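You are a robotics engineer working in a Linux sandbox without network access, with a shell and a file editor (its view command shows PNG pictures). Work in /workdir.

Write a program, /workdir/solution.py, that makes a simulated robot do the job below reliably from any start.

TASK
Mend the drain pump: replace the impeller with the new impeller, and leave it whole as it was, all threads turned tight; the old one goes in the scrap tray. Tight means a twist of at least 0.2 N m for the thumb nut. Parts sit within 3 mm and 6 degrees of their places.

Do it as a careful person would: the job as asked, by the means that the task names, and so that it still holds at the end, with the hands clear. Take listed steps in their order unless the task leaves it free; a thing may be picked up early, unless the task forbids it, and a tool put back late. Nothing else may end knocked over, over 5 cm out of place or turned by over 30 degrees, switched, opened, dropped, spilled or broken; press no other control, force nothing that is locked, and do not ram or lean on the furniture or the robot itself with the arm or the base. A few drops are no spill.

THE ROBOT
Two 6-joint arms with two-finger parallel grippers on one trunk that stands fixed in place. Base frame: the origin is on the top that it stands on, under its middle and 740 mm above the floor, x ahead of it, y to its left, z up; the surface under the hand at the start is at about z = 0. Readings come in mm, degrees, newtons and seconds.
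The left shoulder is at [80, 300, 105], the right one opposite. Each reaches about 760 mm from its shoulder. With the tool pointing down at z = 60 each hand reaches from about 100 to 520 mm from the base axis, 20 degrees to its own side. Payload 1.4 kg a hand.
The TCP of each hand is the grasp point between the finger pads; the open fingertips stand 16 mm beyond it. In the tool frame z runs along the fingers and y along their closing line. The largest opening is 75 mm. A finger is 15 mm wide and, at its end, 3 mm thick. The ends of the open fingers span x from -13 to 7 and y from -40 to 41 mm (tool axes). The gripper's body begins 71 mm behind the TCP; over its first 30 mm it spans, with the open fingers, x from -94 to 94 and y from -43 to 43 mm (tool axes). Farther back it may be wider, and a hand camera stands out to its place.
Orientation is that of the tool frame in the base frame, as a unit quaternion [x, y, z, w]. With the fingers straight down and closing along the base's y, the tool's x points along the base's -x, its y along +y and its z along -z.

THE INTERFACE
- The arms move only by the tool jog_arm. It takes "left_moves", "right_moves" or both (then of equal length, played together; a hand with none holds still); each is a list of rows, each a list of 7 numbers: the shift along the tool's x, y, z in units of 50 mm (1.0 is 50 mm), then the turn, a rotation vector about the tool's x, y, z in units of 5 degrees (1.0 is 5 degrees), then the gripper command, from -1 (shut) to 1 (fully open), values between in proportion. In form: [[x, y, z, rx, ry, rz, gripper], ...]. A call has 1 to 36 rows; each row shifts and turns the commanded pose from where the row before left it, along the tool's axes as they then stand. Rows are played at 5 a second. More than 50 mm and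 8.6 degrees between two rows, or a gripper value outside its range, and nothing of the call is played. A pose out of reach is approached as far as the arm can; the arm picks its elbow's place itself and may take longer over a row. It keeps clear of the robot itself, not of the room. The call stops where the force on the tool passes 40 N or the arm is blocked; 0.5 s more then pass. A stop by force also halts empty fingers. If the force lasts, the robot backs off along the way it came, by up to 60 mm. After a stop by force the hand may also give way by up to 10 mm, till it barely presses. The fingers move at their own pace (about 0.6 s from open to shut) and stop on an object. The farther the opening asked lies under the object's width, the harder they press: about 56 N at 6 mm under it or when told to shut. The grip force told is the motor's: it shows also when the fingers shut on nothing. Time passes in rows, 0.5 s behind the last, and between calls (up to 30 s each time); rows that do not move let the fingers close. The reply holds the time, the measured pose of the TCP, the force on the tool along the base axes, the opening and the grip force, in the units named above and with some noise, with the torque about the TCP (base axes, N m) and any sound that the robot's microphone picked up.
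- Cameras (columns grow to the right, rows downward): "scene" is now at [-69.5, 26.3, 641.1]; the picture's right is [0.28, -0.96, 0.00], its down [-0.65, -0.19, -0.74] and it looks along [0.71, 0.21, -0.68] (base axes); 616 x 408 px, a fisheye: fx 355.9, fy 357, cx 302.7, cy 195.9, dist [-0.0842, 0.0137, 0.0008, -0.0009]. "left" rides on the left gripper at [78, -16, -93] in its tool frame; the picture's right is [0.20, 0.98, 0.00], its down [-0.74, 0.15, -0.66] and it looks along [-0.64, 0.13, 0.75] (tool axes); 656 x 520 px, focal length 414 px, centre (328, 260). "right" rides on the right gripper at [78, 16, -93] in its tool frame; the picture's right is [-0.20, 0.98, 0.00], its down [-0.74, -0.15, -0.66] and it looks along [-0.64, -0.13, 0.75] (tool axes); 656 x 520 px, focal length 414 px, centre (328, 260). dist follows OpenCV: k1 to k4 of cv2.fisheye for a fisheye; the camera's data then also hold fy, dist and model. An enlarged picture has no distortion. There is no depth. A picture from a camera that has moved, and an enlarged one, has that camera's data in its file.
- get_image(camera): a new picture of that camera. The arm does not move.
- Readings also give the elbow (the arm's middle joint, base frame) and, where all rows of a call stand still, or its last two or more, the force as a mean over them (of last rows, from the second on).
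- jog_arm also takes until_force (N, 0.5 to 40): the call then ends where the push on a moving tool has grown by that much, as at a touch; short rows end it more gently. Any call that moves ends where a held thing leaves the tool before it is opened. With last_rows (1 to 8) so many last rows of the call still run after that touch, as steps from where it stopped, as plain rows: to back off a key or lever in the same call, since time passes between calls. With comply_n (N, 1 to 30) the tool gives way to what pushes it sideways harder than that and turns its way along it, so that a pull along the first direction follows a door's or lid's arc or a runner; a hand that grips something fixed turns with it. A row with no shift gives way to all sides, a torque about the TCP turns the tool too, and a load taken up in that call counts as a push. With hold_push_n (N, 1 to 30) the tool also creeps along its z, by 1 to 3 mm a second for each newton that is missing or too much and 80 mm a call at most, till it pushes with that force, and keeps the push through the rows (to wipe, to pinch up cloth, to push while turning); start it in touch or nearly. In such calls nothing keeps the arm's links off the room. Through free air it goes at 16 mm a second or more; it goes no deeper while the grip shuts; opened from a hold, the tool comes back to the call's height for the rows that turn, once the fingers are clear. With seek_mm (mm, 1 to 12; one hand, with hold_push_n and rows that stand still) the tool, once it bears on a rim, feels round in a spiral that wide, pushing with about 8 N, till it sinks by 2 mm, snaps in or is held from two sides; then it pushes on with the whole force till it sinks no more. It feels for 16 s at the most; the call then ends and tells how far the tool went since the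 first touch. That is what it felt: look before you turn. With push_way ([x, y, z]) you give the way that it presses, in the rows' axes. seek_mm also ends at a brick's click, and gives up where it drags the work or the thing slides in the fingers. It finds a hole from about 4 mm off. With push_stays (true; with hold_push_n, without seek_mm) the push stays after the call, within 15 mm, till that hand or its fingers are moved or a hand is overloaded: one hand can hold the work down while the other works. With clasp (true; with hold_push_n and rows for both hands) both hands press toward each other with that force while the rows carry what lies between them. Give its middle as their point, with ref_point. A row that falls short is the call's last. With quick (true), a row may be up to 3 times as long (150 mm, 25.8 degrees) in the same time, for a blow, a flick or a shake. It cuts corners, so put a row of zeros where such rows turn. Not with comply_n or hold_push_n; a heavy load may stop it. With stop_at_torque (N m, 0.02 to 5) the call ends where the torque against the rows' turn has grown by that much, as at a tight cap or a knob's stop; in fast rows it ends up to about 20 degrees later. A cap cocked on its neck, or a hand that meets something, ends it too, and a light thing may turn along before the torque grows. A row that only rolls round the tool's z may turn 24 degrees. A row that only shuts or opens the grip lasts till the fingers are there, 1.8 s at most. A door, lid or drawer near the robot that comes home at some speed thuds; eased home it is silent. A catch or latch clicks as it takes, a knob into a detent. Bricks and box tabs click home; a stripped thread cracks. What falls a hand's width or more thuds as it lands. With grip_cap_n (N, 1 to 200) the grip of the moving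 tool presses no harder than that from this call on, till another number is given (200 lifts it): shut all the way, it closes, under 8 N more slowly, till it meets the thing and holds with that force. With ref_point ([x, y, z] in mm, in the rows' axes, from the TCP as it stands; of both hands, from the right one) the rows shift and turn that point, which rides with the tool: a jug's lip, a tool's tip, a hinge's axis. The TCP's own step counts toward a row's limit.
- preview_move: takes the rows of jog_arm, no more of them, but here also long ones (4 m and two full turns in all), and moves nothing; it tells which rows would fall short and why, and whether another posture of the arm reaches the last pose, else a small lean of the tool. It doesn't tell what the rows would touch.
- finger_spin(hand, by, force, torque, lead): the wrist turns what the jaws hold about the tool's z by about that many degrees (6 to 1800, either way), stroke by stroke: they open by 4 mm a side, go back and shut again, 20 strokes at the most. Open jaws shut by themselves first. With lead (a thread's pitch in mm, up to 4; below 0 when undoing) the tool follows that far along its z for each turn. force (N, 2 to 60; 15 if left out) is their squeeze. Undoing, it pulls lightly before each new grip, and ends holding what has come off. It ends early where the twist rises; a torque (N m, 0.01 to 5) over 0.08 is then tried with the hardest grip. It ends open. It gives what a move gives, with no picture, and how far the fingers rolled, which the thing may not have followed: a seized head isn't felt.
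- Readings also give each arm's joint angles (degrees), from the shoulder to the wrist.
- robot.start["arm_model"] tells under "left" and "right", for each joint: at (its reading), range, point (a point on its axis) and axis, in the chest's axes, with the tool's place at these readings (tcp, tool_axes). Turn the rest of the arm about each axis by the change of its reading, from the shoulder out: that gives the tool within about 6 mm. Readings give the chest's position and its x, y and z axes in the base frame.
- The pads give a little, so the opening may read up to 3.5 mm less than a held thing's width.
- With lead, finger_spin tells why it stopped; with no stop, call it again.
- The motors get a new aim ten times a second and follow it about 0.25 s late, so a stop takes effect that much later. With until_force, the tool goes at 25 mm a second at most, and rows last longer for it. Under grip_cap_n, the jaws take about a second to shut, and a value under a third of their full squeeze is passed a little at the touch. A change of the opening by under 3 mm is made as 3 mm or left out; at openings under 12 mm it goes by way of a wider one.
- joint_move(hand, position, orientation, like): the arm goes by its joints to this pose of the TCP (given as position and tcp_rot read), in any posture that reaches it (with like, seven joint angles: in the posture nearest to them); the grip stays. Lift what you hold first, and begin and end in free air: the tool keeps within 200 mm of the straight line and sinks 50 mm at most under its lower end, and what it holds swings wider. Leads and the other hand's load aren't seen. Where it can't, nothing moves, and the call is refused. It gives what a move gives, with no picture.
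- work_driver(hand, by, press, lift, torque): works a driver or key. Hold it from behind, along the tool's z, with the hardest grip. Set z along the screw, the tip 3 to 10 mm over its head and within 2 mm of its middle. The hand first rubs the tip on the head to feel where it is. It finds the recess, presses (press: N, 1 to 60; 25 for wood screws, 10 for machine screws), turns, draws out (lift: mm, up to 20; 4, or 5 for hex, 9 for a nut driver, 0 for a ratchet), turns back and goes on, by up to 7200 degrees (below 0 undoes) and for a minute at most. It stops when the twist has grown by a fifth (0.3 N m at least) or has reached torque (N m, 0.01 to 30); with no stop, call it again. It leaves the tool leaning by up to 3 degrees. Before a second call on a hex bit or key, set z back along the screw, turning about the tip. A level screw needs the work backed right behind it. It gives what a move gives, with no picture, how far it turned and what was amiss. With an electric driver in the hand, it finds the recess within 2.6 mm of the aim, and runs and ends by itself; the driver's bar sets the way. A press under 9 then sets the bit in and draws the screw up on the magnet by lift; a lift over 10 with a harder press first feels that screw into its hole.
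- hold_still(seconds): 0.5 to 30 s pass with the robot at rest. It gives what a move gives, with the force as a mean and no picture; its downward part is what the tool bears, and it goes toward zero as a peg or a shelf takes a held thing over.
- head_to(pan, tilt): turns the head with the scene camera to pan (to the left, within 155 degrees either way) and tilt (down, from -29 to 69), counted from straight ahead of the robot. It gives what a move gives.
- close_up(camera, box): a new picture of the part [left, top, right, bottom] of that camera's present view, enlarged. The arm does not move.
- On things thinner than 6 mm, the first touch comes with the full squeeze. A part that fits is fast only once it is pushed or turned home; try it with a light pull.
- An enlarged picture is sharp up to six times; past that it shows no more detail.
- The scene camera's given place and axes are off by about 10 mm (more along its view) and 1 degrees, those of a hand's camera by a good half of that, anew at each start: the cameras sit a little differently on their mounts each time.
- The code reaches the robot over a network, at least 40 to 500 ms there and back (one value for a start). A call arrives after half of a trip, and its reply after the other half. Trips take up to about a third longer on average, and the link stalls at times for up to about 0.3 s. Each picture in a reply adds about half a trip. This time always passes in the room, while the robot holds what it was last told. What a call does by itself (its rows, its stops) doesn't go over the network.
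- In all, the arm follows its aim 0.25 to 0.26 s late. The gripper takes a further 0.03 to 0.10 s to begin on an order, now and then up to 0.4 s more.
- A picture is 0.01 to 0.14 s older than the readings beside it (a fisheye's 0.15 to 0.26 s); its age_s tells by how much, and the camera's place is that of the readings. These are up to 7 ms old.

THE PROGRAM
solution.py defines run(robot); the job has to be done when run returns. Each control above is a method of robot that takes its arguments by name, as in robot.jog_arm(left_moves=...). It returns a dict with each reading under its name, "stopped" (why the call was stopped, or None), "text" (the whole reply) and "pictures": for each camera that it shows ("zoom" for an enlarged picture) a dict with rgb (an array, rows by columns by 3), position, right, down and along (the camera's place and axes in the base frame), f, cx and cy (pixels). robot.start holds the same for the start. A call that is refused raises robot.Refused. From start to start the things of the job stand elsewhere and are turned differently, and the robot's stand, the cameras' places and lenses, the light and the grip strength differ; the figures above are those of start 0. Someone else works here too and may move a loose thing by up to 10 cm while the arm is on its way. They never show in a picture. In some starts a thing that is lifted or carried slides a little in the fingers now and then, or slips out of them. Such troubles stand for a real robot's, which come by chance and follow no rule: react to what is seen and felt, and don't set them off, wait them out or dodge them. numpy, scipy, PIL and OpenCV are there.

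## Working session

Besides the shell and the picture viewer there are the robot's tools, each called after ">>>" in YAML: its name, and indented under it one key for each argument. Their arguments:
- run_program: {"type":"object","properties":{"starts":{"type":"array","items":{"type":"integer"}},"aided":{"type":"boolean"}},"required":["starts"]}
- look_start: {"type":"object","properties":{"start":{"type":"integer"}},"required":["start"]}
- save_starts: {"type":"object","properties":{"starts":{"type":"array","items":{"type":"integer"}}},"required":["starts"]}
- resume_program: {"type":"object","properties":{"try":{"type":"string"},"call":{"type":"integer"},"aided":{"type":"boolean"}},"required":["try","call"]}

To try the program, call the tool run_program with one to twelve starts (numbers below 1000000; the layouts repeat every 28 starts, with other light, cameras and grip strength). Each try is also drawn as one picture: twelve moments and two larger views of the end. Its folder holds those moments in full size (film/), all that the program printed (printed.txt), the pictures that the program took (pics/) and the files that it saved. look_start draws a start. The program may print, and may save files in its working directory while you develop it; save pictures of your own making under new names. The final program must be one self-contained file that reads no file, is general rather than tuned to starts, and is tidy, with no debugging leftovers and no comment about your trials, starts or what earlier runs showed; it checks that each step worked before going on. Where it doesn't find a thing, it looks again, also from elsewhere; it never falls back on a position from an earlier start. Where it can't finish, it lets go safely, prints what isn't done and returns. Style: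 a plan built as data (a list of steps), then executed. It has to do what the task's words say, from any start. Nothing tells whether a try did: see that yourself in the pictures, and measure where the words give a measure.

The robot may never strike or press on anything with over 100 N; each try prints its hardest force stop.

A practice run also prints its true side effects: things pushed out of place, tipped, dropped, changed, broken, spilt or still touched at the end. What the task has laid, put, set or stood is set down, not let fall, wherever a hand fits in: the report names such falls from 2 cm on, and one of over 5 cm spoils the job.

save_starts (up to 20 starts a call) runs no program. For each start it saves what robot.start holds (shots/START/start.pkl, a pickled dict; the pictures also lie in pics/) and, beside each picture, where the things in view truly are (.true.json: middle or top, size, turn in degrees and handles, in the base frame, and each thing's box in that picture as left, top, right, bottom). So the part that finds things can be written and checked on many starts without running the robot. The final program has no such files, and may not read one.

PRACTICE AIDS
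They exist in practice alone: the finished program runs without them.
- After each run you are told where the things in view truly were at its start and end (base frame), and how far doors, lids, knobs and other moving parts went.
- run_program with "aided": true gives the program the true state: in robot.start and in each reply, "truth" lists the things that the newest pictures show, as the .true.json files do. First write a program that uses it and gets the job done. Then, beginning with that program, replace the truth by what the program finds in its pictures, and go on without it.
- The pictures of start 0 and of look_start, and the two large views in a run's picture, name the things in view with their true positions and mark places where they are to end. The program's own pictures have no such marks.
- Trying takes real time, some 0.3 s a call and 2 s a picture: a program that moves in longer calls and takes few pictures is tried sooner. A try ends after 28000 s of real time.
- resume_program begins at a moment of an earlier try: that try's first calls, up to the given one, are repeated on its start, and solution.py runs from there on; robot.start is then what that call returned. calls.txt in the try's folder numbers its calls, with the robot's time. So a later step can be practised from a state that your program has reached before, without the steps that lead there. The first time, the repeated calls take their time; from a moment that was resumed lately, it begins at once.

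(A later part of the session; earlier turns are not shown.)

```bash
cd /workdir && cat dev/mates.py; python dev/mates.py runs/033_start* 2>&1 | cut -c1-220 | head -150
```

```text
import sys,re
for d in sys.argv[1:]:
    print('##',d); on=False; line=''
    for l in open(d+'/log.txt'):
        if '> slip_on' in l: on=True; line=l.split()[2][:6]+': '
        elif on and '> line_up' in l: line+=' L'
        elif on and 'miss' in l:
            v=[float(x) for x in re.findall(r'-?\d+\.\d*',l)]; line+=f' ({v[0]:.1f},{v[1]:.1f},{v[2]:.0f}|{max(abs(v[3]),abs(v[4])):.0f})' if abs(v[5])<5 else f' ({v[0]:.1f},{v[1]:.1f},{v[2]:.0f})'
        elif on and ('> let_go' in l or '!!' in l): print(line,l[:60].strip() if '!!' in l else ''); on=False
## runs/033_start14
new:  (0.7,-0.8,84) L (1.2,0.2,23) (0.1,0.9,18) (0.7,0.7,20) (1.3,-0.4,21) (1.0,-0.5,21) (0.3,-0.0,20) (0.7,-0.1,2) 
volute:  (-0.7,2.3,83|1) L (-0.6,-0.9,74|1) (-1.3,-0.5,77|0) (-1.2,0.1,0|0) 
lint:  (-2.8,3.3,54|0) L (-2.5,2.5,47|1) (-0.6,0.4,47|0) (-1.8,0.2,48|0) (-0.8,-0.1,48|0) (-1.0,-0.2,49|0) (-1.3,-0.1,1|0) 
first:  (1.3,5.8,23) L (-1.1,3.5,15) (-4.2,-0.7,19) (-1.3,-0.1,19) (-1.1,0.0,18) (-1.3,-0.3,18) (-0.9,0.2,12) L (-1.3,0.9,17) (-2.6,-0.7,16) (-1.2,0.6,17) (-1.6,-0.7,17) (-1.1,0.2,16) (0.9,-0.2,5) 
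second:  (0.1,-1.5,21) L (0.9,-1.2,13) (-0.7,-0.3,19) (-0.0,0.2,11) L (1.4,1.3,12) (0.4,-0.8,16) (1.5,0.3,14) (0.4,0.9,15) (0.3,0.9,11) L (0.2,0.8,12) (-0.9,-0.5,14) (0.5,0.4,15) (0.9,0.8,11) L (-1.1,-0.6,11) (0.7,-0.8,1
## runs/033_start34
new:  (-0.7,-1.2,85|0) L (-0.7,-2.1,26|1) (0.5,-0.3,20|0) (0.5,0.6,1|0) 
volute:  (-0.7,1.7,88|0) L (-2.1,-0.2,77|1) (-1.4,-1.4,78|1) (-0.1,0.2,-1|0) 
lint:  (0.8,-0.9,54|0) L (-0.2,-1.2,48|0) (-0.8,-1.2,48|0) (-1.3,-0.8,1|1) 
first:  (-0.5,-0.8,24) L (-0.8,0.6,18) (-0.5,-2.1,18) (-0.5,-1.7,18) (0.6,1.2,6) 
second:  (2.1,-2.1,26) L (0.6,-1.6,18) (0.3,0.4,18) (-1.1,-0.9,18) (0.4,1.1,11) L (0.5,1.7,12) (-0.7,0.8,15) (-0.1,1.3,15) (0.4,1.6,11) L (0.4,1.6,15) (-0.6,0.7,15) (-0.2,1.1,11) L (0.3,-2.2,12) (0.2,-0.1,17) (0.7,0.3,11
## runs/033_start35
new:  (-2.9,0.3,83) L (2.7,0.0,23) (1.0,-1.2,16) (1.3,0.1,17) (-0.1,-0.3,18) (-0.6,1.4,22) (-0.1,0.9,22) (1.3,0.2,2) 
volute:  (0.1,-1.9,86|1) L (1.2,-1.4,77|0) (-2.7,-1.1,78|1) (-3.7,-3.9,78|2) (-3.4,-2.6,78|1) (-1.7,-1.4,77|1) (0.5,0.6,-0|0) 
lint:  (1.0,0.0,54|1) L (1.5,1.0,48|0) (-4.0,-3.2,47|3) (-1.1,-1.7,47|1) (-1.2,-1.1,49|1) (-0.5,-0.3,1|1) 
first:  (1.1,0.5,29) L (0.7,0.4,20) (-1.3,-2.7,18) (-0.6,0.8,17) (-2.4,-0.7,18) (-0.6,-1.4,18) (-0.2,-1.2,11) L (0.7,2.2,17) (-1.4,-2.2,18) (-0.6,-0.4,16) (-0.1,0.6,5) 
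second:  (-0.7,0.1,25) L (-1.0,0.3,17) (-0.7,-1.3,17) (-0.7,-1.2,17) (-1.4,-0.9,17) (-0.3,-1.5,17) (-2.3,-1.0,10) L (-1.4,-2.9,12) (-1.9,-0.5,14) (-4.0,0.1,13) (-1.2,-0.8,15) (-3.5,-0.6,13) (-4.3,-0.5,10) L (-1.9,-1.5,12
second:  (-4.8,-4.5,25) L (-2.9,-1.2,17) (-1.1,-2.3,17) (-0.9,-1.9,17) (-0.6,-2.3,16) (-1.1,-1.8,18) (-2.5,-1.8,12) L (-1.0,-2.8,13) (-2.0,-2.2,17) (-1.4,-2.5,17) (-1.2,-2.5,17) (-2.5,-2.4,16) (-4.1,-2.2,11) L (-1.8,-3.4
## runs/033_start36
new:  (-1.2,1.0,90) L (1.3,0.9,25) (1.4,0.8,15) (0.9,-1.0,18) (0.3,-0.5,19) (0.7,0.0,2) 
volute:  (-1.2,-0.0,87|1) L (0.5,0.1,79|0) (-0.5,-0.6,78|2) (-1.5,-1.1,80|4) (-0.8,-0.6,79|1) (-0.4,-0.7,78|2) (-0.0,-0.4,-0|0) 
lint:  (-1.7,-1.5,56|1) L (0.6,-1.5,49|0) (-2.7,-1.2,49|2) (-1.8,-1.8,49|3) (-2.5,-2.3,49|1) (-1.9,-2.0,48|2) (-0.5,0.0,1|1) 
first:  (0.6,-1.4,28) L (0.5,-0.3,19) (-2.4,-2.3,19) (-1.7,-2.5,18) (0.0,-1.7,19) (-1.5,-0.4,18) (0.2,0.3,6) 
second:  (-2.5,-0.2,24) L (-1.1,0.5,17) (0.3,-1.8,18) (-0.6,-0.2,18) (-0.3,0.1,12) L (-1.0,-0.3,13) (0.1,0.4,15) (-0.1,0.2,17) (-0.0,0.2,12) L (-0.8,-0.2,14) (-0.5,0.1,15) (1.1,1.2,17) (0.4,0.9,16) (2.1,0.8,4) 
## runs/033_start40
new:  (-1.1,-2.5,87) L (-0.1,-1.9,25) (0.4,-2.9,19) (1.3,-1.8,20) (0.2,-0.6,20) (0.1,-0.2,20) (0.2,0.1,1) 
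volute:  (-0.1,-5.9,84|1) L (2.8,-3.6,77|0) (-0.1,-2.9,77|1) (-0.8,-2.7,78|1) (-0.5,-2.3,78|1) (-0.3,-2.2,77|1) (2.2,-2.2,73|1) L (0.7,-3.3,74|2) (0.0,-2.1,75|2) (-0.8,-2.2,76|2) (-0.0,-1.8,77|2) (-0.7,-1.9,78|2) (2.2,-1
lint:  (2.9,-3.4,53|0) L (3.8,-3.3,47|0) (-0.8,-2.4,48|1) (-0.7,-2.2,47|1) (-0.6,-2.2,48|1) (-0.7,-2.0,48|1) (0.0,-0.6,1|0) 
first:  (1.6,-2.5,24) L (3.2,-1.6,17) (0.1,-3.5,17) (-0.7,-2.9,17) (-0.1,-2.7,17) (-0.2,-2.6,17) (0.2,-2.5,13) L (0.2,-2.3,15) (0.1,-2.4,18) (-0.0,-1.8,18) (-0.0,-2.0,17) (0.0,-0.9,17) (1.2,-0.7,12) L (-0.5,-2.5,15) (-0.
first:  (4.2,-4.4,24) L (2.2,-3.2,18) (1.0,-2.0,16) (0.1,-4.2,19) (2.1,-2.1,17) (-0.1,-2.0,18) (0.5,-1.2,13) L (0.4,-2.6,16) (0.3,-2.8,19) (-1.1,-2.7,17) (-1.2,-3.0,18) (-0.4,-2.3,17) (0.3,-1.5,13) L (-0.0,-2.5,17) (0.7,
first:  (1.7,-2.9,25) L (2.0,-1.7,19) (-0.7,-2.5,19) (-0.5,-3.4,18) (-1.6,-3.0,18) (-1.0,-2.5,18) (0.1,-2.4,13) L (0.1,-3.7,17) (0.3,-3.5,16) (0.5,-3.3,19) (0.3,-3.0,19) (0.4,-2.7,19) (2.0,-1.3,13) L (0.7,-2.4,17) (0.2,-
first:  (0.8,-4.7,25) L (2.3,-2.5,18) (-1.4,-4.5,19) (-1.4,-3.2,18) (-0.5,-2.8,18) (-1.4,-3.3,19) (-0.7,-3.6,13) L (-0.5,-3.5,16) (0.2,-2.8,18) (0.5,-2.4,18) (0.1,-2.2,18) (-0.1,-2.4,18) (0.8,-1.7,13) L (1.1,-1.8,18) (-0
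first:  (3.7,-3.4,26) L (3.1,-3.3,20) (0.3,-2.8,18) (-0.0,-3.4,19) (1.1,-1.9,20) (0.2,-2.8,18) (0.9,-2.3,12) L (1.4,-3.5,17) (-2.2,-3.0,17) (-0.3,-2.3,17) (-1.2,-3.9,16) (-0.3,-2.6,18) (1.3,-2.2,12) L (0.8,-2.5,15) (-1.5
## runs/033_start41
new:  (0.7,-1.4,86) L (1.2,-1.4,25) (1.0,-0.9,19) (0.1,-0.2,19) (2.0,-0.1,3) 
volute:  (-1.6,-1.6,75|1) L (-0.5,-0.8,69|1) (-0.4,0.2,73|6) (0.1,0.5,75|6) (0.1,-0.1,75|7) (0.2,-0.0,74|5) (-0.8,0.3,2|1) 
lint:  (0.7,-3.7,44|1) L (1.3,-3.5,44|0) (0.5,-1.7,46|4) (-0.5,-1.4,48|5) (-0.9,-1.3,48|6) (-0.2,-0.6,47|5) (0.4,0.1,-0|0) 
first:  (-0.4,-3.7,26) L (-1.7,-1.5,16) (-1.0,-0.8,17) (-1.3,-0.9,-4) 
## runs/033_start43
new:  (0.5,-1.5,84) L (0.9,-0.4,30) (1.0,-0.5,21) (0.2,-0.2,19) (0.3,1.3,6) 
volute:  (-1.8,0.2,85|1) L (-1.2,-1.1,75|1) (-1.4,-0.6,78|0) (-0.2,0.1,-0|1) 
lint:  (-1.6,1.6,57|0) L (-2.3,0.8,47|1) (-1.9,-0.8,48|1) (-0.7,-0.9,1|0) 
first:  (-1.8,1.8,28) L (-3.4,0.9,17) (-1.1,-1.1,18) (-1.5,-1.3,14) L (-2.5,-1.9,17) (-1.9,-0.9,19) (-1.9,-0.3,14) L (-2.1,-0.5,20) (-2.3,-2.7,18) (-2.6,-1.5,19) (-3.2,-2.0,14) L (-2.0,-1.3,21) (-3.3,-2.6,20) (-1.7,-2.2,
second:  (-0.7,-0.8,20) L (0.7,0.6,15) (-1.0,0.6,16) (-1.8,-1.2,18) (0.3,-2.9,19) (-0.5,-1.8,18) (1.4,0.7,6) 
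## runs/033_start45
new:  (-3.1,0.4,85|0) L (0.8,-1.2,26|1) (0.1,-0.4,20|0) (0.5,-0.3,2|0) 
volute:  (-1.0,-1.5,82|1) L (0.4,-1.6,75|1) (0.1,-0.2,78|0) (-0.5,-0.5,77|0) (-0.4,-0.4,77|0) (-0.3,-0.3,77|0) (-0.2,0.0,49|0) (-0.3,0.0,-1|0) 
lint:  (0.3,-0.6,51|1) L (0.0,-0.4,42|1) (-1.0,-0.8,47|0) (-0.8,0.0,1|1) 
first:  (3.5,1.1,19) L (1.7,-1.5,14) (-0.6,-0.4,17) (-0.0,-0.1,12) L (0.1,0.1,13) (-0.2,-0.8,17) (0.5,-0.7,12) L (-0.0,-0.9,14) (-0.0,-0.8,16) (-0.0,0.4,16) (0.3,0.2,17) (1.4,0.5,5) 
second:  (0.9,-2.1,24) L (2.6,-3.2,13) (-1.9,-0.5,16) (-0.9,-0.9,18) (0.2,0.2,18) (-0.2,0.7,5) 
## runs/033_start5
new:  (-4.2,-0.8,89) L (-5.0,-2.7,26) (-1.9,-3.3,18) (-0.1,-0.5,20) (0.3,1.9,20) (-0.1,-0.0,20) (0.0,1.9,21) (-1.0,1.8,15) L (-4.0,-3.5,17) (1.0,0.3,21) (-0.2,-0.1,1) 
volute:  (-4.5,-3.6,81|1) L (-2.8,-3.2,76|1) (-1.6,-1.4,79|1) (-1.3,-1.0,78|1) (-0.8,-0.1,0|0) 
lint:  (-1.5,-2.6,55|0) L (-2.6,-3.9,46|1) (-1.6,-1.5,49|1) (-0.5,-1.8,49|1) (-0.6,-0.9,48|1) (-1.4,-0.2,-0|1) 
first:  (-1.2,-2.7,26) L (-3.2,-2.1,17) (-1.6,-1.3,18) (0.4,-1.5,18) (-2.1,-2.0,18) (-1.9,-1.6,19) (-1.8,-1.4,13) L (-2.8,-4.4,14) (0.1,-0.9,18) (0.5,0.8,6) 
second:  (-2.7,0.1,21) L (-0.4,0.1,16) (-1.0,-0.5,18) (-0.4,-0.1,11) L (-0.9,-0.3,12) (0.0,0.6,16) (1.8,0.7,4) 
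## runs/033_start58
new:  (2.5,-0.2,82) L (1.1,-0.4,29) (1.1,0.3,20) (-0.2,-0.4,19) (-0.0,0.4,2) 
volute:  (-0.7,0.7,84|1) L (1.3,0.3,77|0) (-1.8,-1.4,77|1) (-1.0,-0.8,78|1) (0.1,0.1,0|1) 
lint:  (1.2,-0.0,52|1) L (2.4,0.5,47|1) (-1.8,-0.2,47|1) (-2.0,-2.2,47|2) (-1.6,-0.7,47|1) (-0.7,0.1,1|1) 
first:  (2.0,2.3,23) L (1.2,1.6,17) (-1.7,-0.8,17) (-1.7,-0.8,13) L (-0.3,-0.6,15) (-1.5,-1.2,17) (0.1,-0.7,6) 
second:  (-0.2,0.5,22) L (-0.3,-1.4,14) (-0.9,-0.4,18) (-0.2,-0.1,11) L (-1.0,-0.9,11) (0.5,1.4,15) (-0.4,-0.2,16) (0.2,0.7,16) (2.0,0.4,4) 
## runs/033_start65
new:  (-0.8,-0.9,83) L (-2.1,-1.5,27) (0.0,-0.5,19) (-0.2,0.6,20) (0.2,-0.4,1) !! fit new impeller: the right arm cannot go on this way
new:  (1.6,0.6,86) L (0.6,0.3,22) (1.3,-1.4,15) (1.8,0.3,20) (-0.5,0.0,20) (0.9,0.5,2) 
## runs/033_start72
new:  (3.8,-0.7,88|1) L (2.8,-1.7,31|0) (1.7,-1.3,22|0) (0.7,-1.8,20|1) (0.3,-1.4,20|1) (0.7,-0.3,2|0) 
volute:  (3.5,1.4,89|1) L (2.3,-0.6,79|0) (2.4,-1.6,79|1) (-0.1,0.0,54|4) (0.5,-0.5,-1|1) 
lint:  (5.3,-3.9,54|2) L (1.8,-3.3,50|1) (2.7,-3.5,48|2) (2.4,-2.9,48|2) (3.0,-2.1,48|2) (1.9,-3.7,48|2) (0.7,-0.6,1|1) 
first:  (2.7,-1.2,29) L (0.8,-0.7,20) (3.5,-2.6,17) (2.5,-1.9,18) (2.3,-1.8,18) (2.0,-1.8,18) (2.0,-2.0,12) L (1.8,-1.4,16) (1.6,-1.2,16) (1.4,-1.1,16) (0.3,-0.4,18) (-0.0,-0.2,11) L (1.3,-1.0,16) (0.7,-0.6,17) (1.3,-1.2
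first:  (1.3,-0.3,25) L (2.7,-1.1,18) (2.4,-2.5,19) (2.0,-2.1,18) (2.5,-1.4,19) (1.7,-1.5,17) (1.9,-1.7,11) L (1.6,-1.2,15) (0.3,-1.5,16) (0.3,-1.1,16) (0.1,-1.1,11) L (1.9,-1.7,15) (1.4,-1.4,16) (1.1,-1.3,16) (0.3,-0.8,
first:  (-1.8,-0.7,27) L (1.3,-2.1,18) (1.6,-1.1,18) (0.9,-0.9,12) L (1.5,-1.2,16) (1.0,-0.8,17) (0.3,-0.4,12) L (1.1,-0.9,15) (0.9,-0.6,16) (0.5,-0.5,12) L (0.5,-0.7,17) (2.5,-3.0,16) (1.7,-3.2,17) (0.8,-1.7,18) (-0.2,-
second:  (3.9,0.3,25) L (2.2,-0.3,17) (2.0,-2.2,18) (1.0,-2.5,18) (1.3,-1.9,7) 
```

```bash
cd /workdir && wc -l src/*.py && ls runs | tail -20
```

```text
  151 src/10_geometry.py
  145 src/20_shapes.py
  235 src/30_vision.py
  187 src/40_arm.py
  154 src/50_things.py
  189 src/60_bench.py
  184 src/70_scout.py
  294 src/75_skills.py
   54 src/80_plan.py
 1593 total
032_start17
032_start29
032_start31
032_start5
032_start6
032_start60
032_start7
032_start8
033_start14
033_start34
033_start35
033_start36
033_start40
033_start41
033_start43
033_start45
033_start5
033_start58
033_start65
033_start72
```

```bash
cd /workdir && cat src/10_geometry.py src/20_shapes.py src/40_arm.py
```

```text
"""Mend the drain pump: swap its impeller, scrap the old one, and close it up tight.

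Lengths are in mm and angles in degrees. A pose is a 4 x 4 matrix.
"""
from collections import namedtuple
from functools import lru_cache, partial
from itertools import product

import cv2
import numpy as np
from scipy.spatial.transform import Rotation


class Trouble(Exception):
    """A step did not work."""


# ---------------------------------------------------------------- geometry

def rx(angle):
    c, s = np.cos(np.radians(angle)), np.sin(np.radians(angle))
    return np.array([[1, 0, 0], [0, c, -s], [0, s, c]])


def ry(angle):
    c, s = np.cos(np.radians(angle)), np.sin(np.radians(angle))
    return np.array([[c, 0, s], [0, 1, 0], [-s, 0, c]])


def rz(angle):
    c, s = np.cos(np.radians(angle)), np.sin(np.radians(angle))
    return np.array([[c, -s, 0], [s, c, 0], [0, 0, 1]])


def frame(R=np.eye(3), p=(0, 0, 0)):
    T = np.eye(4)
    T[:3, :3], T[:3, 3] = R, p
    return T


def shift(x=0, y=0, z=0):
    return frame(p=(x, y, z))


def inv(T):
    return frame(T[:3, :3].T, -T[:3, :3].T @ T[:3, 3])


def act(T, points):
    return np.asarray(points, float) @ T[:3, :3].T + T[:3, 3]


def twist(v):
    return frame(Rotation.from_rotvec(v[3:], degrees=True).as_matrix(), v[:3])


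def untwist(T):
    return np.r_[T[:3, 3], Rotation.from_matrix(T[:3, :3]).as_rotvec(degrees=True)]


def norm(v, axis=None):
    return np.linalg.norm(v, axis=axis)


def wrap(angle, period=360):
    return (angle + period / 2) % period - period / 2


def heading(T):
    return np.degrees(np.arctan2(T[1, 0], T[0, 0]))


def lean(T):
    """The angle between a pose's z and the upright."""
    return np.degrees(np.arccos(np.clip(T[2, 2], -1, 1)))


def standing(xy, yaw=0, z=0):
    return frame(rz(yaw), (xy[0], xy[1], z))


def pointing_down(p, yaw, tilt=0):
    """A tool pose; with a tilt the fingers point away from the hand's camera."""
    return frame(rz(yaw) @ np.diag([-1., 1, -1]) @ ry(-tilt), p)


def between(A, B, mm, degrees=6):
    """Poses along the straight way from A to B, without A."""
    v = untwist(inv(A) @ B)
    n = int(np.ceil(max(norm(v[:3]) / mm, norm(v[3:]) / degrees, 1e-6)))
    return [A @ twist(v * (i + 1) / n) for i in range(n)]


# -------------------------------------------------------------- kinematics

SIDE = {'left': 1, 'right': -1}
LIMITS = np.array([[-148, 173], [-88, 118], [2, 175], [-88, 88], [2, 178], [-118, 118]], float)
UPPER_ARM, FOREARM, FOREARM_BEND, WRIST = 264.0, 252.24, 13.76, 74.0
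WRIST_TO_TCP = np.array([44.2, 0, 166.2])


def arm_root(side):
    return np.array([60., 300 * SIDE[side], 105])


def arm_chain(side, q):
    """The tool's pose, and the places of shoulder, elbow and both wrist joints."""
    s = SIDE[side]
    R = rz(-s * q[0])
    joints = [arm_root(side) + R @ [20, 0, 0]]
    links = (0, 0, UPPER_ARM), ry(-FOREARM_BEND) @ [0, 0, FOREARM], (0, 0, WRIST)
    for angle, link in zip(q[1:4], links):
        R = R @ ry(angle)
        joints.append(joints[-1] + R @ link)
    R = R @ rx(-s * (q[4] - 90)) @ rz(-s * q[5])
    return frame(R, joints[-1] + R @ WRIST_TO_TCP), np.array(joints)


def forward(side, q):
    return arm_chain(side, q)[0]


def inverse(side, T):
    """Joint angles for a tool pose; beyond reach, the elbow's angle is out of range."""
    s, R = SIDE[side], T[:3, :3]
    w = T[:3, 3] - R @ WRIST_TO_TCP - arm_root(side)
    swing = np.degrees(np.arctan2(w[1], w[0]))
    R = rz(-swing) @ R
    yaw = np.degrees(np.arcsin(np.clip(-R[1, 2], -1, 1)))
    pitch = np.degrees(np.arctan2(R[0, 2], R[2, 2])) % 360
    R = rx(-yaw) @ ry(-pitch) @ R
    roll = np.degrees(np.arctan2(R[1, 0], R[0, 0]))
    out = np.hypot(w[0], w[1]) - 20 - WRIST * np.sin(np.radians(pitch))
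    up = w[2] - WRIST * np.cos(np.radians(pitch))
    c = (out ** 2 + up ** 2 - UPPER_ARM ** 2 - FOREARM ** 2) / (2 * UPPER_ARM * FOREARM)
    bend = np.arccos(c) if abs(c) <= 1 else -1.
    shoulder = np.degrees(np.arctan2(out, up) - np.arctan2(FOREARM * np.sin(bend), UPPER_ARM + FOREARM * c))
    elbow = np.degrees(bend) + FOREARM_BEND
    return np.array([-s * swing, shoulder, elbow, pitch - shoulder - elbow, 90 - s * yaw, -s * roll])


def joint_room(q):
    """How far the nearest joint is from its end."""
    return min((q - LIMITS[:, 0]).min(), (LIMITS[:, 1] - q).min())


def joint_steps(a, b, degrees):
    n = int(abs(b - a).max() / degrees) + 1
    return [a + (b - a) * (i + 1) / n for i in range(n)]


# ------------------------------------------------------------------ shapes

Solid = namedtuple('Solid', 'round colour R centre half')
ROD_AXES = {'x': ry(90), 'y': rx(-90), 'z': np.eye(3)}


def rod(colour, radius, low, high, at=(0, 0), axis='z'):
    centre = np.insert(np.array(at, float), 'xyz'.index(axis), (low + high) / 2)
    return Solid(True, colour, ROD_AXES[axis], centre, np.array([radius, radius, (high - low) / 2]))


def block(colour, x, y, z, R=np.eye(3)):
    spans = np.array([x, y, z], float)
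    return Solid(False, colour, R, R @ spans.mean(1), (spans[:, 1] - spans[:, 0]) / 2)


def strut(a, b, radius):
    """A rod from one point to another."""
    way = np.subtract(b, a)
    R = rz(np.degrees(np.arctan2(way[1], way[0]))) @ ry(np.degrees(np.arccos(way[2] / norm(way))))
    return Solid(True, 'robot', R, np.add(a, b) / 2, np.array([radius, radius, norm(way) / 2]))


def both(size):
    return -size, size


def hole(radius, z, at=(0, 0)):
    return rod('black', radius, z, z + .05, at)


def moved(shape, T):
    return [s._replace(R=T[:3, :3] @ s.R, centre=act(T, s.centre)) for s in shape]


def grown(shape, mm):
    return [s._replace(half=s.half + mm) for s in shape]


def bounds(shape):
    """The lowest and highest x, y and z of a shape."""
    corners = np.array([s.centre + way * (abs(s.R) @ s.half) for s in shape for way in both(1)])
    return np.c_[corners.min(0), corners.max(0)]


def impeller(colour):
    vanes = [block(colour, both(18.5), both(1), (0, 12), rz(angle)) for angle in (0, 60, 120)]
    return [rod(colour, 18.9, 0, 1.8), rod(colour, 7.2, 0, 23.8), *vanes]


# Each shape stands on z = 0, with the line of the pump's two studs along x.
STUD, STUD_TOP = 46, 138
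BASE = [
    block('slate', both(75), both(49.9), (0, 4.5)),
    block('black', both(29.9), both(22.1), (4.5, 33)),
    block('copper', both(18), (22, 42.8), (8.7, 39.6)),
    rod('black', 17, 33, 52.5),
    rod('black', 32.9, 52.5, 59.1),
    block('black', both(55.2), both(10.1), (53.6, 58.7)),
    rod('orange', 29.1, 59.1, 64.1),
    hole(23.2, 64.1),
    rod('steel', 2.9, 64.1, 77.3),
    *[rod('steel', 4, 4.5, 6.2, (x, y)) for x in both(65.5) for y in both(40.2)],
    *[rod('steel', 2.6, 58.7, 137.1, (x, 0)) for x in both(STUD)]]
VOLUTE = [
    rod('grey', 27.9, 0, 30),
    block('grey', both(40), both(1.5), (0, 30)),
    rod('grey', 9.3, 0, 65.7, (18.5, 13.6), 'x'),
    *[rod('grey', 8, 0, 30, (x, 0)) for x in both(STUD)],
    *[hole(3.4, 30, (x, 0)) for x in both(STUD)],
    hole(9.2, 30)]
CHAMBER = [
    rod('blue', 27.6, 0, 26.1),
    block('blue', both(40), both(1.5), (0, 28.7)),
    rod('blue', 9.4, -67.5, 0, (-18.2, 14.2), 'x'),
    rod('black', 20.4, 26.1, 29.9),
    block('black', both(2.8), both(17.8), (29.9, 33.4)),
    *[rod('blue', 8, 0, 29.9, (x, 0)) for x in both(STUD)],
    *[hole(3.4, 29.9, (x, 0)) for x in both(STUD)]]
NUT = [rod('brass', 12.7, 5.4, 15), rod('brass', 7.1, 0, 5.4), hole(3, 15)]
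TRAY_FLOOR = 4
TRAY = [
    block('red', both(53), both(48), (0, TRAY_FLOOR)),
    *[rod('red', 6, 0, 21.5, (x, y)) for x in both(49) for y in both(44)],
    *[block('red', (52.5, 55), both(44), (0, 21.5), rz(angle)) for angle in (0, 180)],
    *[block('red', both(49), (47.5, 50), (0, 21.5), rz(angle)) for angle in (0, 180)]]
LEAFLET = [block('white', both(210), (0, 2), (0, 306), rx(-30)), block('white', both(210), (4, 193), (0, 2))]

# What the robot keeps its hands out of: the mast, its foot and the feet of the arms.
MAST = strut((33, 0, 0), (-188, 0, 600), 28)
STAND = [
    MAST,
    rod('robot', 60, -50, 70, (-8, 0)),
    *[rod('robot', 67, -50, 135, (60, y)) for y in both(300)],
    *[rod('robot', 52, y - 110, y + 110, (60, 25), 'y') for y in both(300)]]

# The outer front edge and the inner back edge of a finger; y counts from its pad.
FINGER_EDGES = (
    np.array([[5.4, 3.53, 14], [5.38, 4.59, 8], [5.4, 6.01, 0], [5.32, 7.45, -8], [5.62, 10.31, -16],
              [5.56, 14.6, -26], [5.6, 18.75, -36], [5.54, 22.99, -46]]),
    np.array([[-9.17, .06, 14], [-21.84, .37, 0], [-34.64, 1.33, -14], [-47.53, 2.17, -28]]))


# ------------------------------------------------------------ keeping clear

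class Obstacles:
    def __init__(self, solids):
        self.round, _, self.R, self.centre, self.half = (np.array(column) for column in zip(*solids))

    def gaps(self, balls):
        """How far each ball, given as x, y, z and radius, is from the nearest solid."""
        p = abs((balls[:, :3] - self.centre[:, None]) @ self.R)
        p[self.round, :, 0] = p[self.round, :, 1] = norm(p[self.round, :, :2], 2)
        d = p - self.half[:, None]
        d[self.round, :, 1] = -np.inf
        return (norm(np.maximum(d, 0), 2) + np.minimum(d.max(2), 0)).min(0) - balls[:, 3]


@lru_cache(None)
def hand_balls(side, opening):
    """Balls that fill a hand and its camera, in the tool's frame."""
    balls = [(x, y, -92, 22) for x in (-74, -44, -14) for y in both(22)]
    balls += [(-44, 0, -130, 45), (20, 0, -92, 22), (52, -10 * SIDE[side], -95, 22), (87, -18 * SIDE[side], -104, 24)]
    balls += [(x, y, -63, 6) for x in range(-100, 1, 20) for y in both(opening / 2 + 19)]
    for z, thickness in (16, 3), (8, 5), (0, 6), (-10, 8), (-22, 12), (-36, 18), (-52, 24):
        back, r = -7 - .9 * (17 - z), thickness / 2
        balls += [(x, y, z, r) for x in np.linspace(back + r, 5.4 - r, int(2 - back / 14)) for y in both(opening / 2 + r)]
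    return np.array(balls, float)


def arm_balls(side, q, hand):
    """The balls of a hand, followed by those of its arm, and the places of the arm's joints."""
    T, joints = arm_chain(side, q)
    along = np.array([.65, 1, 1.25, 1.5, 1.75, 2, 3])
    links = [np.interp(along, range(4), column) for column in joints.T]
    return np.r_[np.c_[act(T, hand[:, :3]), hand[:, 3]], np.c_[(*links, [40, 55, 42, 40, 40, 48, 42])]], joints


def arm_solids(side, q):
    T, joints = arm_chain(side, q)
    links = [strut(a + .15 * (a - b), b + .15 * (b - a), 48) for a, b in zip(joints[:-1], joints[1:])]
    return [*links, *moved([block('robot', (-105, 110), both(55), (-150, -60)),
                            block('robot', (-70, 6), both(60), (-60, 18))], T)]


# --------------------------------------------------------------------- arms

OPEN = 75
STIFFNESS = np.radians([80, 80, 80, 10, 10, 10])  # N m a degree
FRICTION = np.array([.3, .6, .55, .6, .5, .4])  # how far a joint stays behind its aim
PLAY = np.array([.13, 0, 0, .03, .07, .03])  # how far a link stays behind its motor


class Arm:
    """One soft arm. Its true joint angles are its readings plus offsets that its camera keeps up to date."""

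    def __init__(self, robot, side):
        self.robot, self.side, self.opening = robot, side, OPEN
        self.offsets, self.doubt = np.zeros(6), spread(1.2, 1.5, 1.5, 2.5, 2, 2.5)
        self.q, self.play, self.heard, self.dead_ends = None, np.zeros(6), '', []
        self.note(robot.start)
        self.command = forward(side, self.q)
        self.mount = inv(self.command) @ Picture(robot.start['pictures'][side]).camera
        self.eye = self.mount

    def note(self, reply):
        R = Rotation.from_quat(reply[self.side + '_tcp_rot']).as_matrix()
        q = inverse(self.side, frame(R, reply[self.side + '_position']))
        if self.q is not None:
            play = np.clip(self.play + q - self.q, -PLAY, PLAY)
            self.offsets, self.play = self.offsets + self.play - play, play
            self.doubt = self.doubt + spread(.5, .6, .6, .7, .6, .7) * min(1, .03 + norm(q - self.q) / 40)
        self.q, self.width, self.angles = q, reply[self.side + '_width'], list(reply[self.side + '_joint angles'])
        self.moment = np.array(reply[self.side + '_moment'])
        self.heard += str(reply.get('heard', ''))
        return reply

    @property
    def pose(self):
        return forward(self.side, self.q + self.offsets)

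    def joints(self, T):
        """The readings at which the tool truly has this pose."""
        return inverse(self.side, T) - self.offsets

    def slopes(self):
        """How the tool shifts and turns, along the base's axes, with each joint."""
        R, T = self.pose[:3, :3], self.pose
        steps = [untwist(inv(T) @ forward(self.side, self.q + self.offsets + .01 * e)) / .01 for e in np.eye(6)]
        return np.array([np.r_[R @ step[:3], R @ step[3:]] for step in steps]).T

    def rows(self, aims, mm=45, degrees=8.3):
        rows, grip = [], float(np.clip(self.opening / OPEN * 2 - 1, -1, 1))
        for aim in aims:
            for T in between(self.command, aim, mm, degrees):
                rows.append([*(untwist(inv(self.command) @ T) / [50, 50, 50, 5, 5, 5]).tolist(), grip])
                self.command = T
        return rows

    def jog(self, rows, **options):
        """Play rows. Returns False if a torque that was watched for cut them short."""
        for i in range(0, len(rows), 36):
            reply = self.note(self.robot.jog_arm(**{self.side + '_moves': rows[i:i + 36]}, **options))
            if reply['stopped']:
                self.resume_command()
                if 'torque grew' in reply['stopped']:
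                    return False
                raise Trouble(reply['stopped'])
            if 'out of reach' in reply['text']:
                self.resume_command()
                self.dead_ends.append(self.q)
                raise Trouble(f'the {self.side} arm cannot go on this way')
        return True

    def aim(self, q):
        return forward(self.side, np.clip(q, LIMITS[:, 0] + .3, LIMITS[:, 1] - .3))

    def follow(self, path, wait=0, **options):
        """Go through joint readings, leading each joint by what its friction holds back."""
        aims = [self.aim(q + FRICTION * np.clip((q - last) / .35, -1, 1)) for last, q in zip([self.q, *path], path)]
        sizes = (60, 25) if options.get('quick') else ()
        return self.jog(self.rows([self.command] * wait + aims, *sizes), **options)

    def line(self, T, mm=15):
        """Move the tool straight to a pose, by so many mm a row."""
        self.follow([self.joints(P) for P in between(self.pose, T, mm)])

    def miss(self, T):
        """How far the tool's place and heading are from a pose, by parts and in all."""
        miss = np.r_[(T - self.pose)[:3, 3], wrap(heading(T) - heading(self.pose))]
        return miss, norm(miss * [1, 1, .4, .7])

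    def nudge(self, T, mm):
        """Correct a small miss to within so many mm. Friction holds the joints that are not needed."""
        used, lead = [0, 1, 3, 5], np.zeros(6)
        for _ in range(4):
            miss, far = self.miss(T)
            if far < mm:
                break
            step = np.zeros(6)
            step[used] = np.linalg.solve(self.slopes()[[0, 1, 2, 5]][:, used], miss)
            way = np.sign(step) * (abs(step) > np.array([.11, .3, 1, .13, 1, .8]) * mm)
            lead = np.where(way == np.sign(lead), lead + way * .15, .7 * way * FRICTION)
            self.jog(self.rows([self.aim(self.q + step + lead)]))

    def raised(self, T, mm):
        """A pose, raised by the shoulder alone; along that way the tool does not stray."""
        return forward(self.side, inverse(self.side, T) + np.eye(6)[1] * mm / self.slopes()[2, 1])

    def lower(self, T, beyond=20):
        """Go down toward a pose until the tool stays behind its aim. Returns its height over the pose."""
        aim, lags = self.pose[2, 3] - T[2, 3], [3]
        while aim > -beyond and lags[-1] < np.median(lags) + 4:
            aim -= 10 if aim > 16 and len(lags) > 3 else 4
            self.follow([self.joints(shift(z=aim) @ T)])
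            lags.append(self.pose[2, 3] - T[2, 3] - aim)
        return self.pose[2, 3] - T[2, 3]

    def pull(self, most):
        """Aim ever higher, by so many mm at most. Tells whether the tool came along."""
        start = self.pose
        for aim in range(9, most + 1, 5):
            self.follow([self.joints(shift(z=aim) @ start)])
            if self.pose[2, 3] - start[2, 3] > aim / 3:
                return True
        self.relax()
        return False

    def press(self, T, force):
        """Bear straight down with so many newtons on something that holds the tool at this pose."""
        torques = -force * np.degrees(self.slopes()[2]) / 1000
        self.jog(self.rows([self.aim(self.joints(T) + torques / STIFFNESS)], 6, 2))

    def relax(self):
        """Stop pressing on whatever the tool touches."""
        self.jog(self.rows([self.aim(self.q)]))

    def fingers(self, opening):
        self.opening = opening
        self.jog(self.rows([self.command]))

    def grip(self, thing):
        self.fingers(max(thing.grasp.width - 10, 0))
        if not self.holds(thing):
            raise Trouble(f'the fingers did not get hold of the {thing.name}')

    def holds(self, thing):
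        return -5 < self.width - thing.grasp.width < 4

    def resume_command(self):
        """Make the commanded pose known: rows only tell how it changes, and a stop moves it by itself."""
        self.command = self.aim(self.q)
        self.note(self.robot.joint_move(
            hand=self.side, like=self.angles, position=self.command[:3, 3].tolist(),
            orientation=Rotation.from_matrix(self.command[:3, :3]).as_quat().tolist()))

    def look(self, lens=np.asarray):
        data = self.robot.get_image(camera=self.side)['pictures'][self.side]
        picture = Picture(dict(data, rgb=lens(data['rgb'])))
        picture.camera = self.pose @ self.eye
        hide_gripper(picture, inv(self.eye), self.width)
        return picture

    def find_eye(self):
        """Measure where the camera sits on the hand, from the fingers in its picture."""
        picture = Picture(self.robot.get_image(camera=self.side)['pictures'][self.side])
        fit = picture.fit(lambda T: finger_edges(picture, T, self.width), inv(self.mount),
                          spread(8, 8, 8, .4, .4, .4), 70, np.arange(.84, 1.19, .03))
        if fit.score > .7:
            self.eye = inv(fit.pose)
        return fit.score > .7

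    def sight(self, picture, shape, place, others, wide, slack):
        """Correct the joint offsets by a shape, and its place as far as slack allows. Returns the fit and the place."""
        def view(offsets):
            return inv(forward(self.side, self.q + offsets) @ self.eye) @ place
        expected = view(self.offsets)
        J = np.array([untwist(inv(expected) @ view(self.offsets + .01 * e)) / .01 for e in np.eye(6)]).T
        prior = J @ self.doubt @ J.T + slack
        edges_at = partial(picture.edges, shape, others=others)
        fit = picture.fit(edges_at, expected, prior)
        if fit.score < SURELY_FOUND:
            fit = picture.fit(edges_at, expected, prior, wide)
        if fit.score > SEEN:
            place = place @ twist(slack @ np.linalg.solve(prior, untwist(inv(expected) @ fit.pose)))
            picture.camera = place @ inv(fit.pose)
            self.offsets = inverse(self.side, picture.camera @ inv(self.eye)) - self.q
            gain = np.linalg.solve(prior, J @ self.doubt).T
            self.doubt = self.doubt - gain @ (prior - fit.cov) @ gain.T
        return fit, place
```

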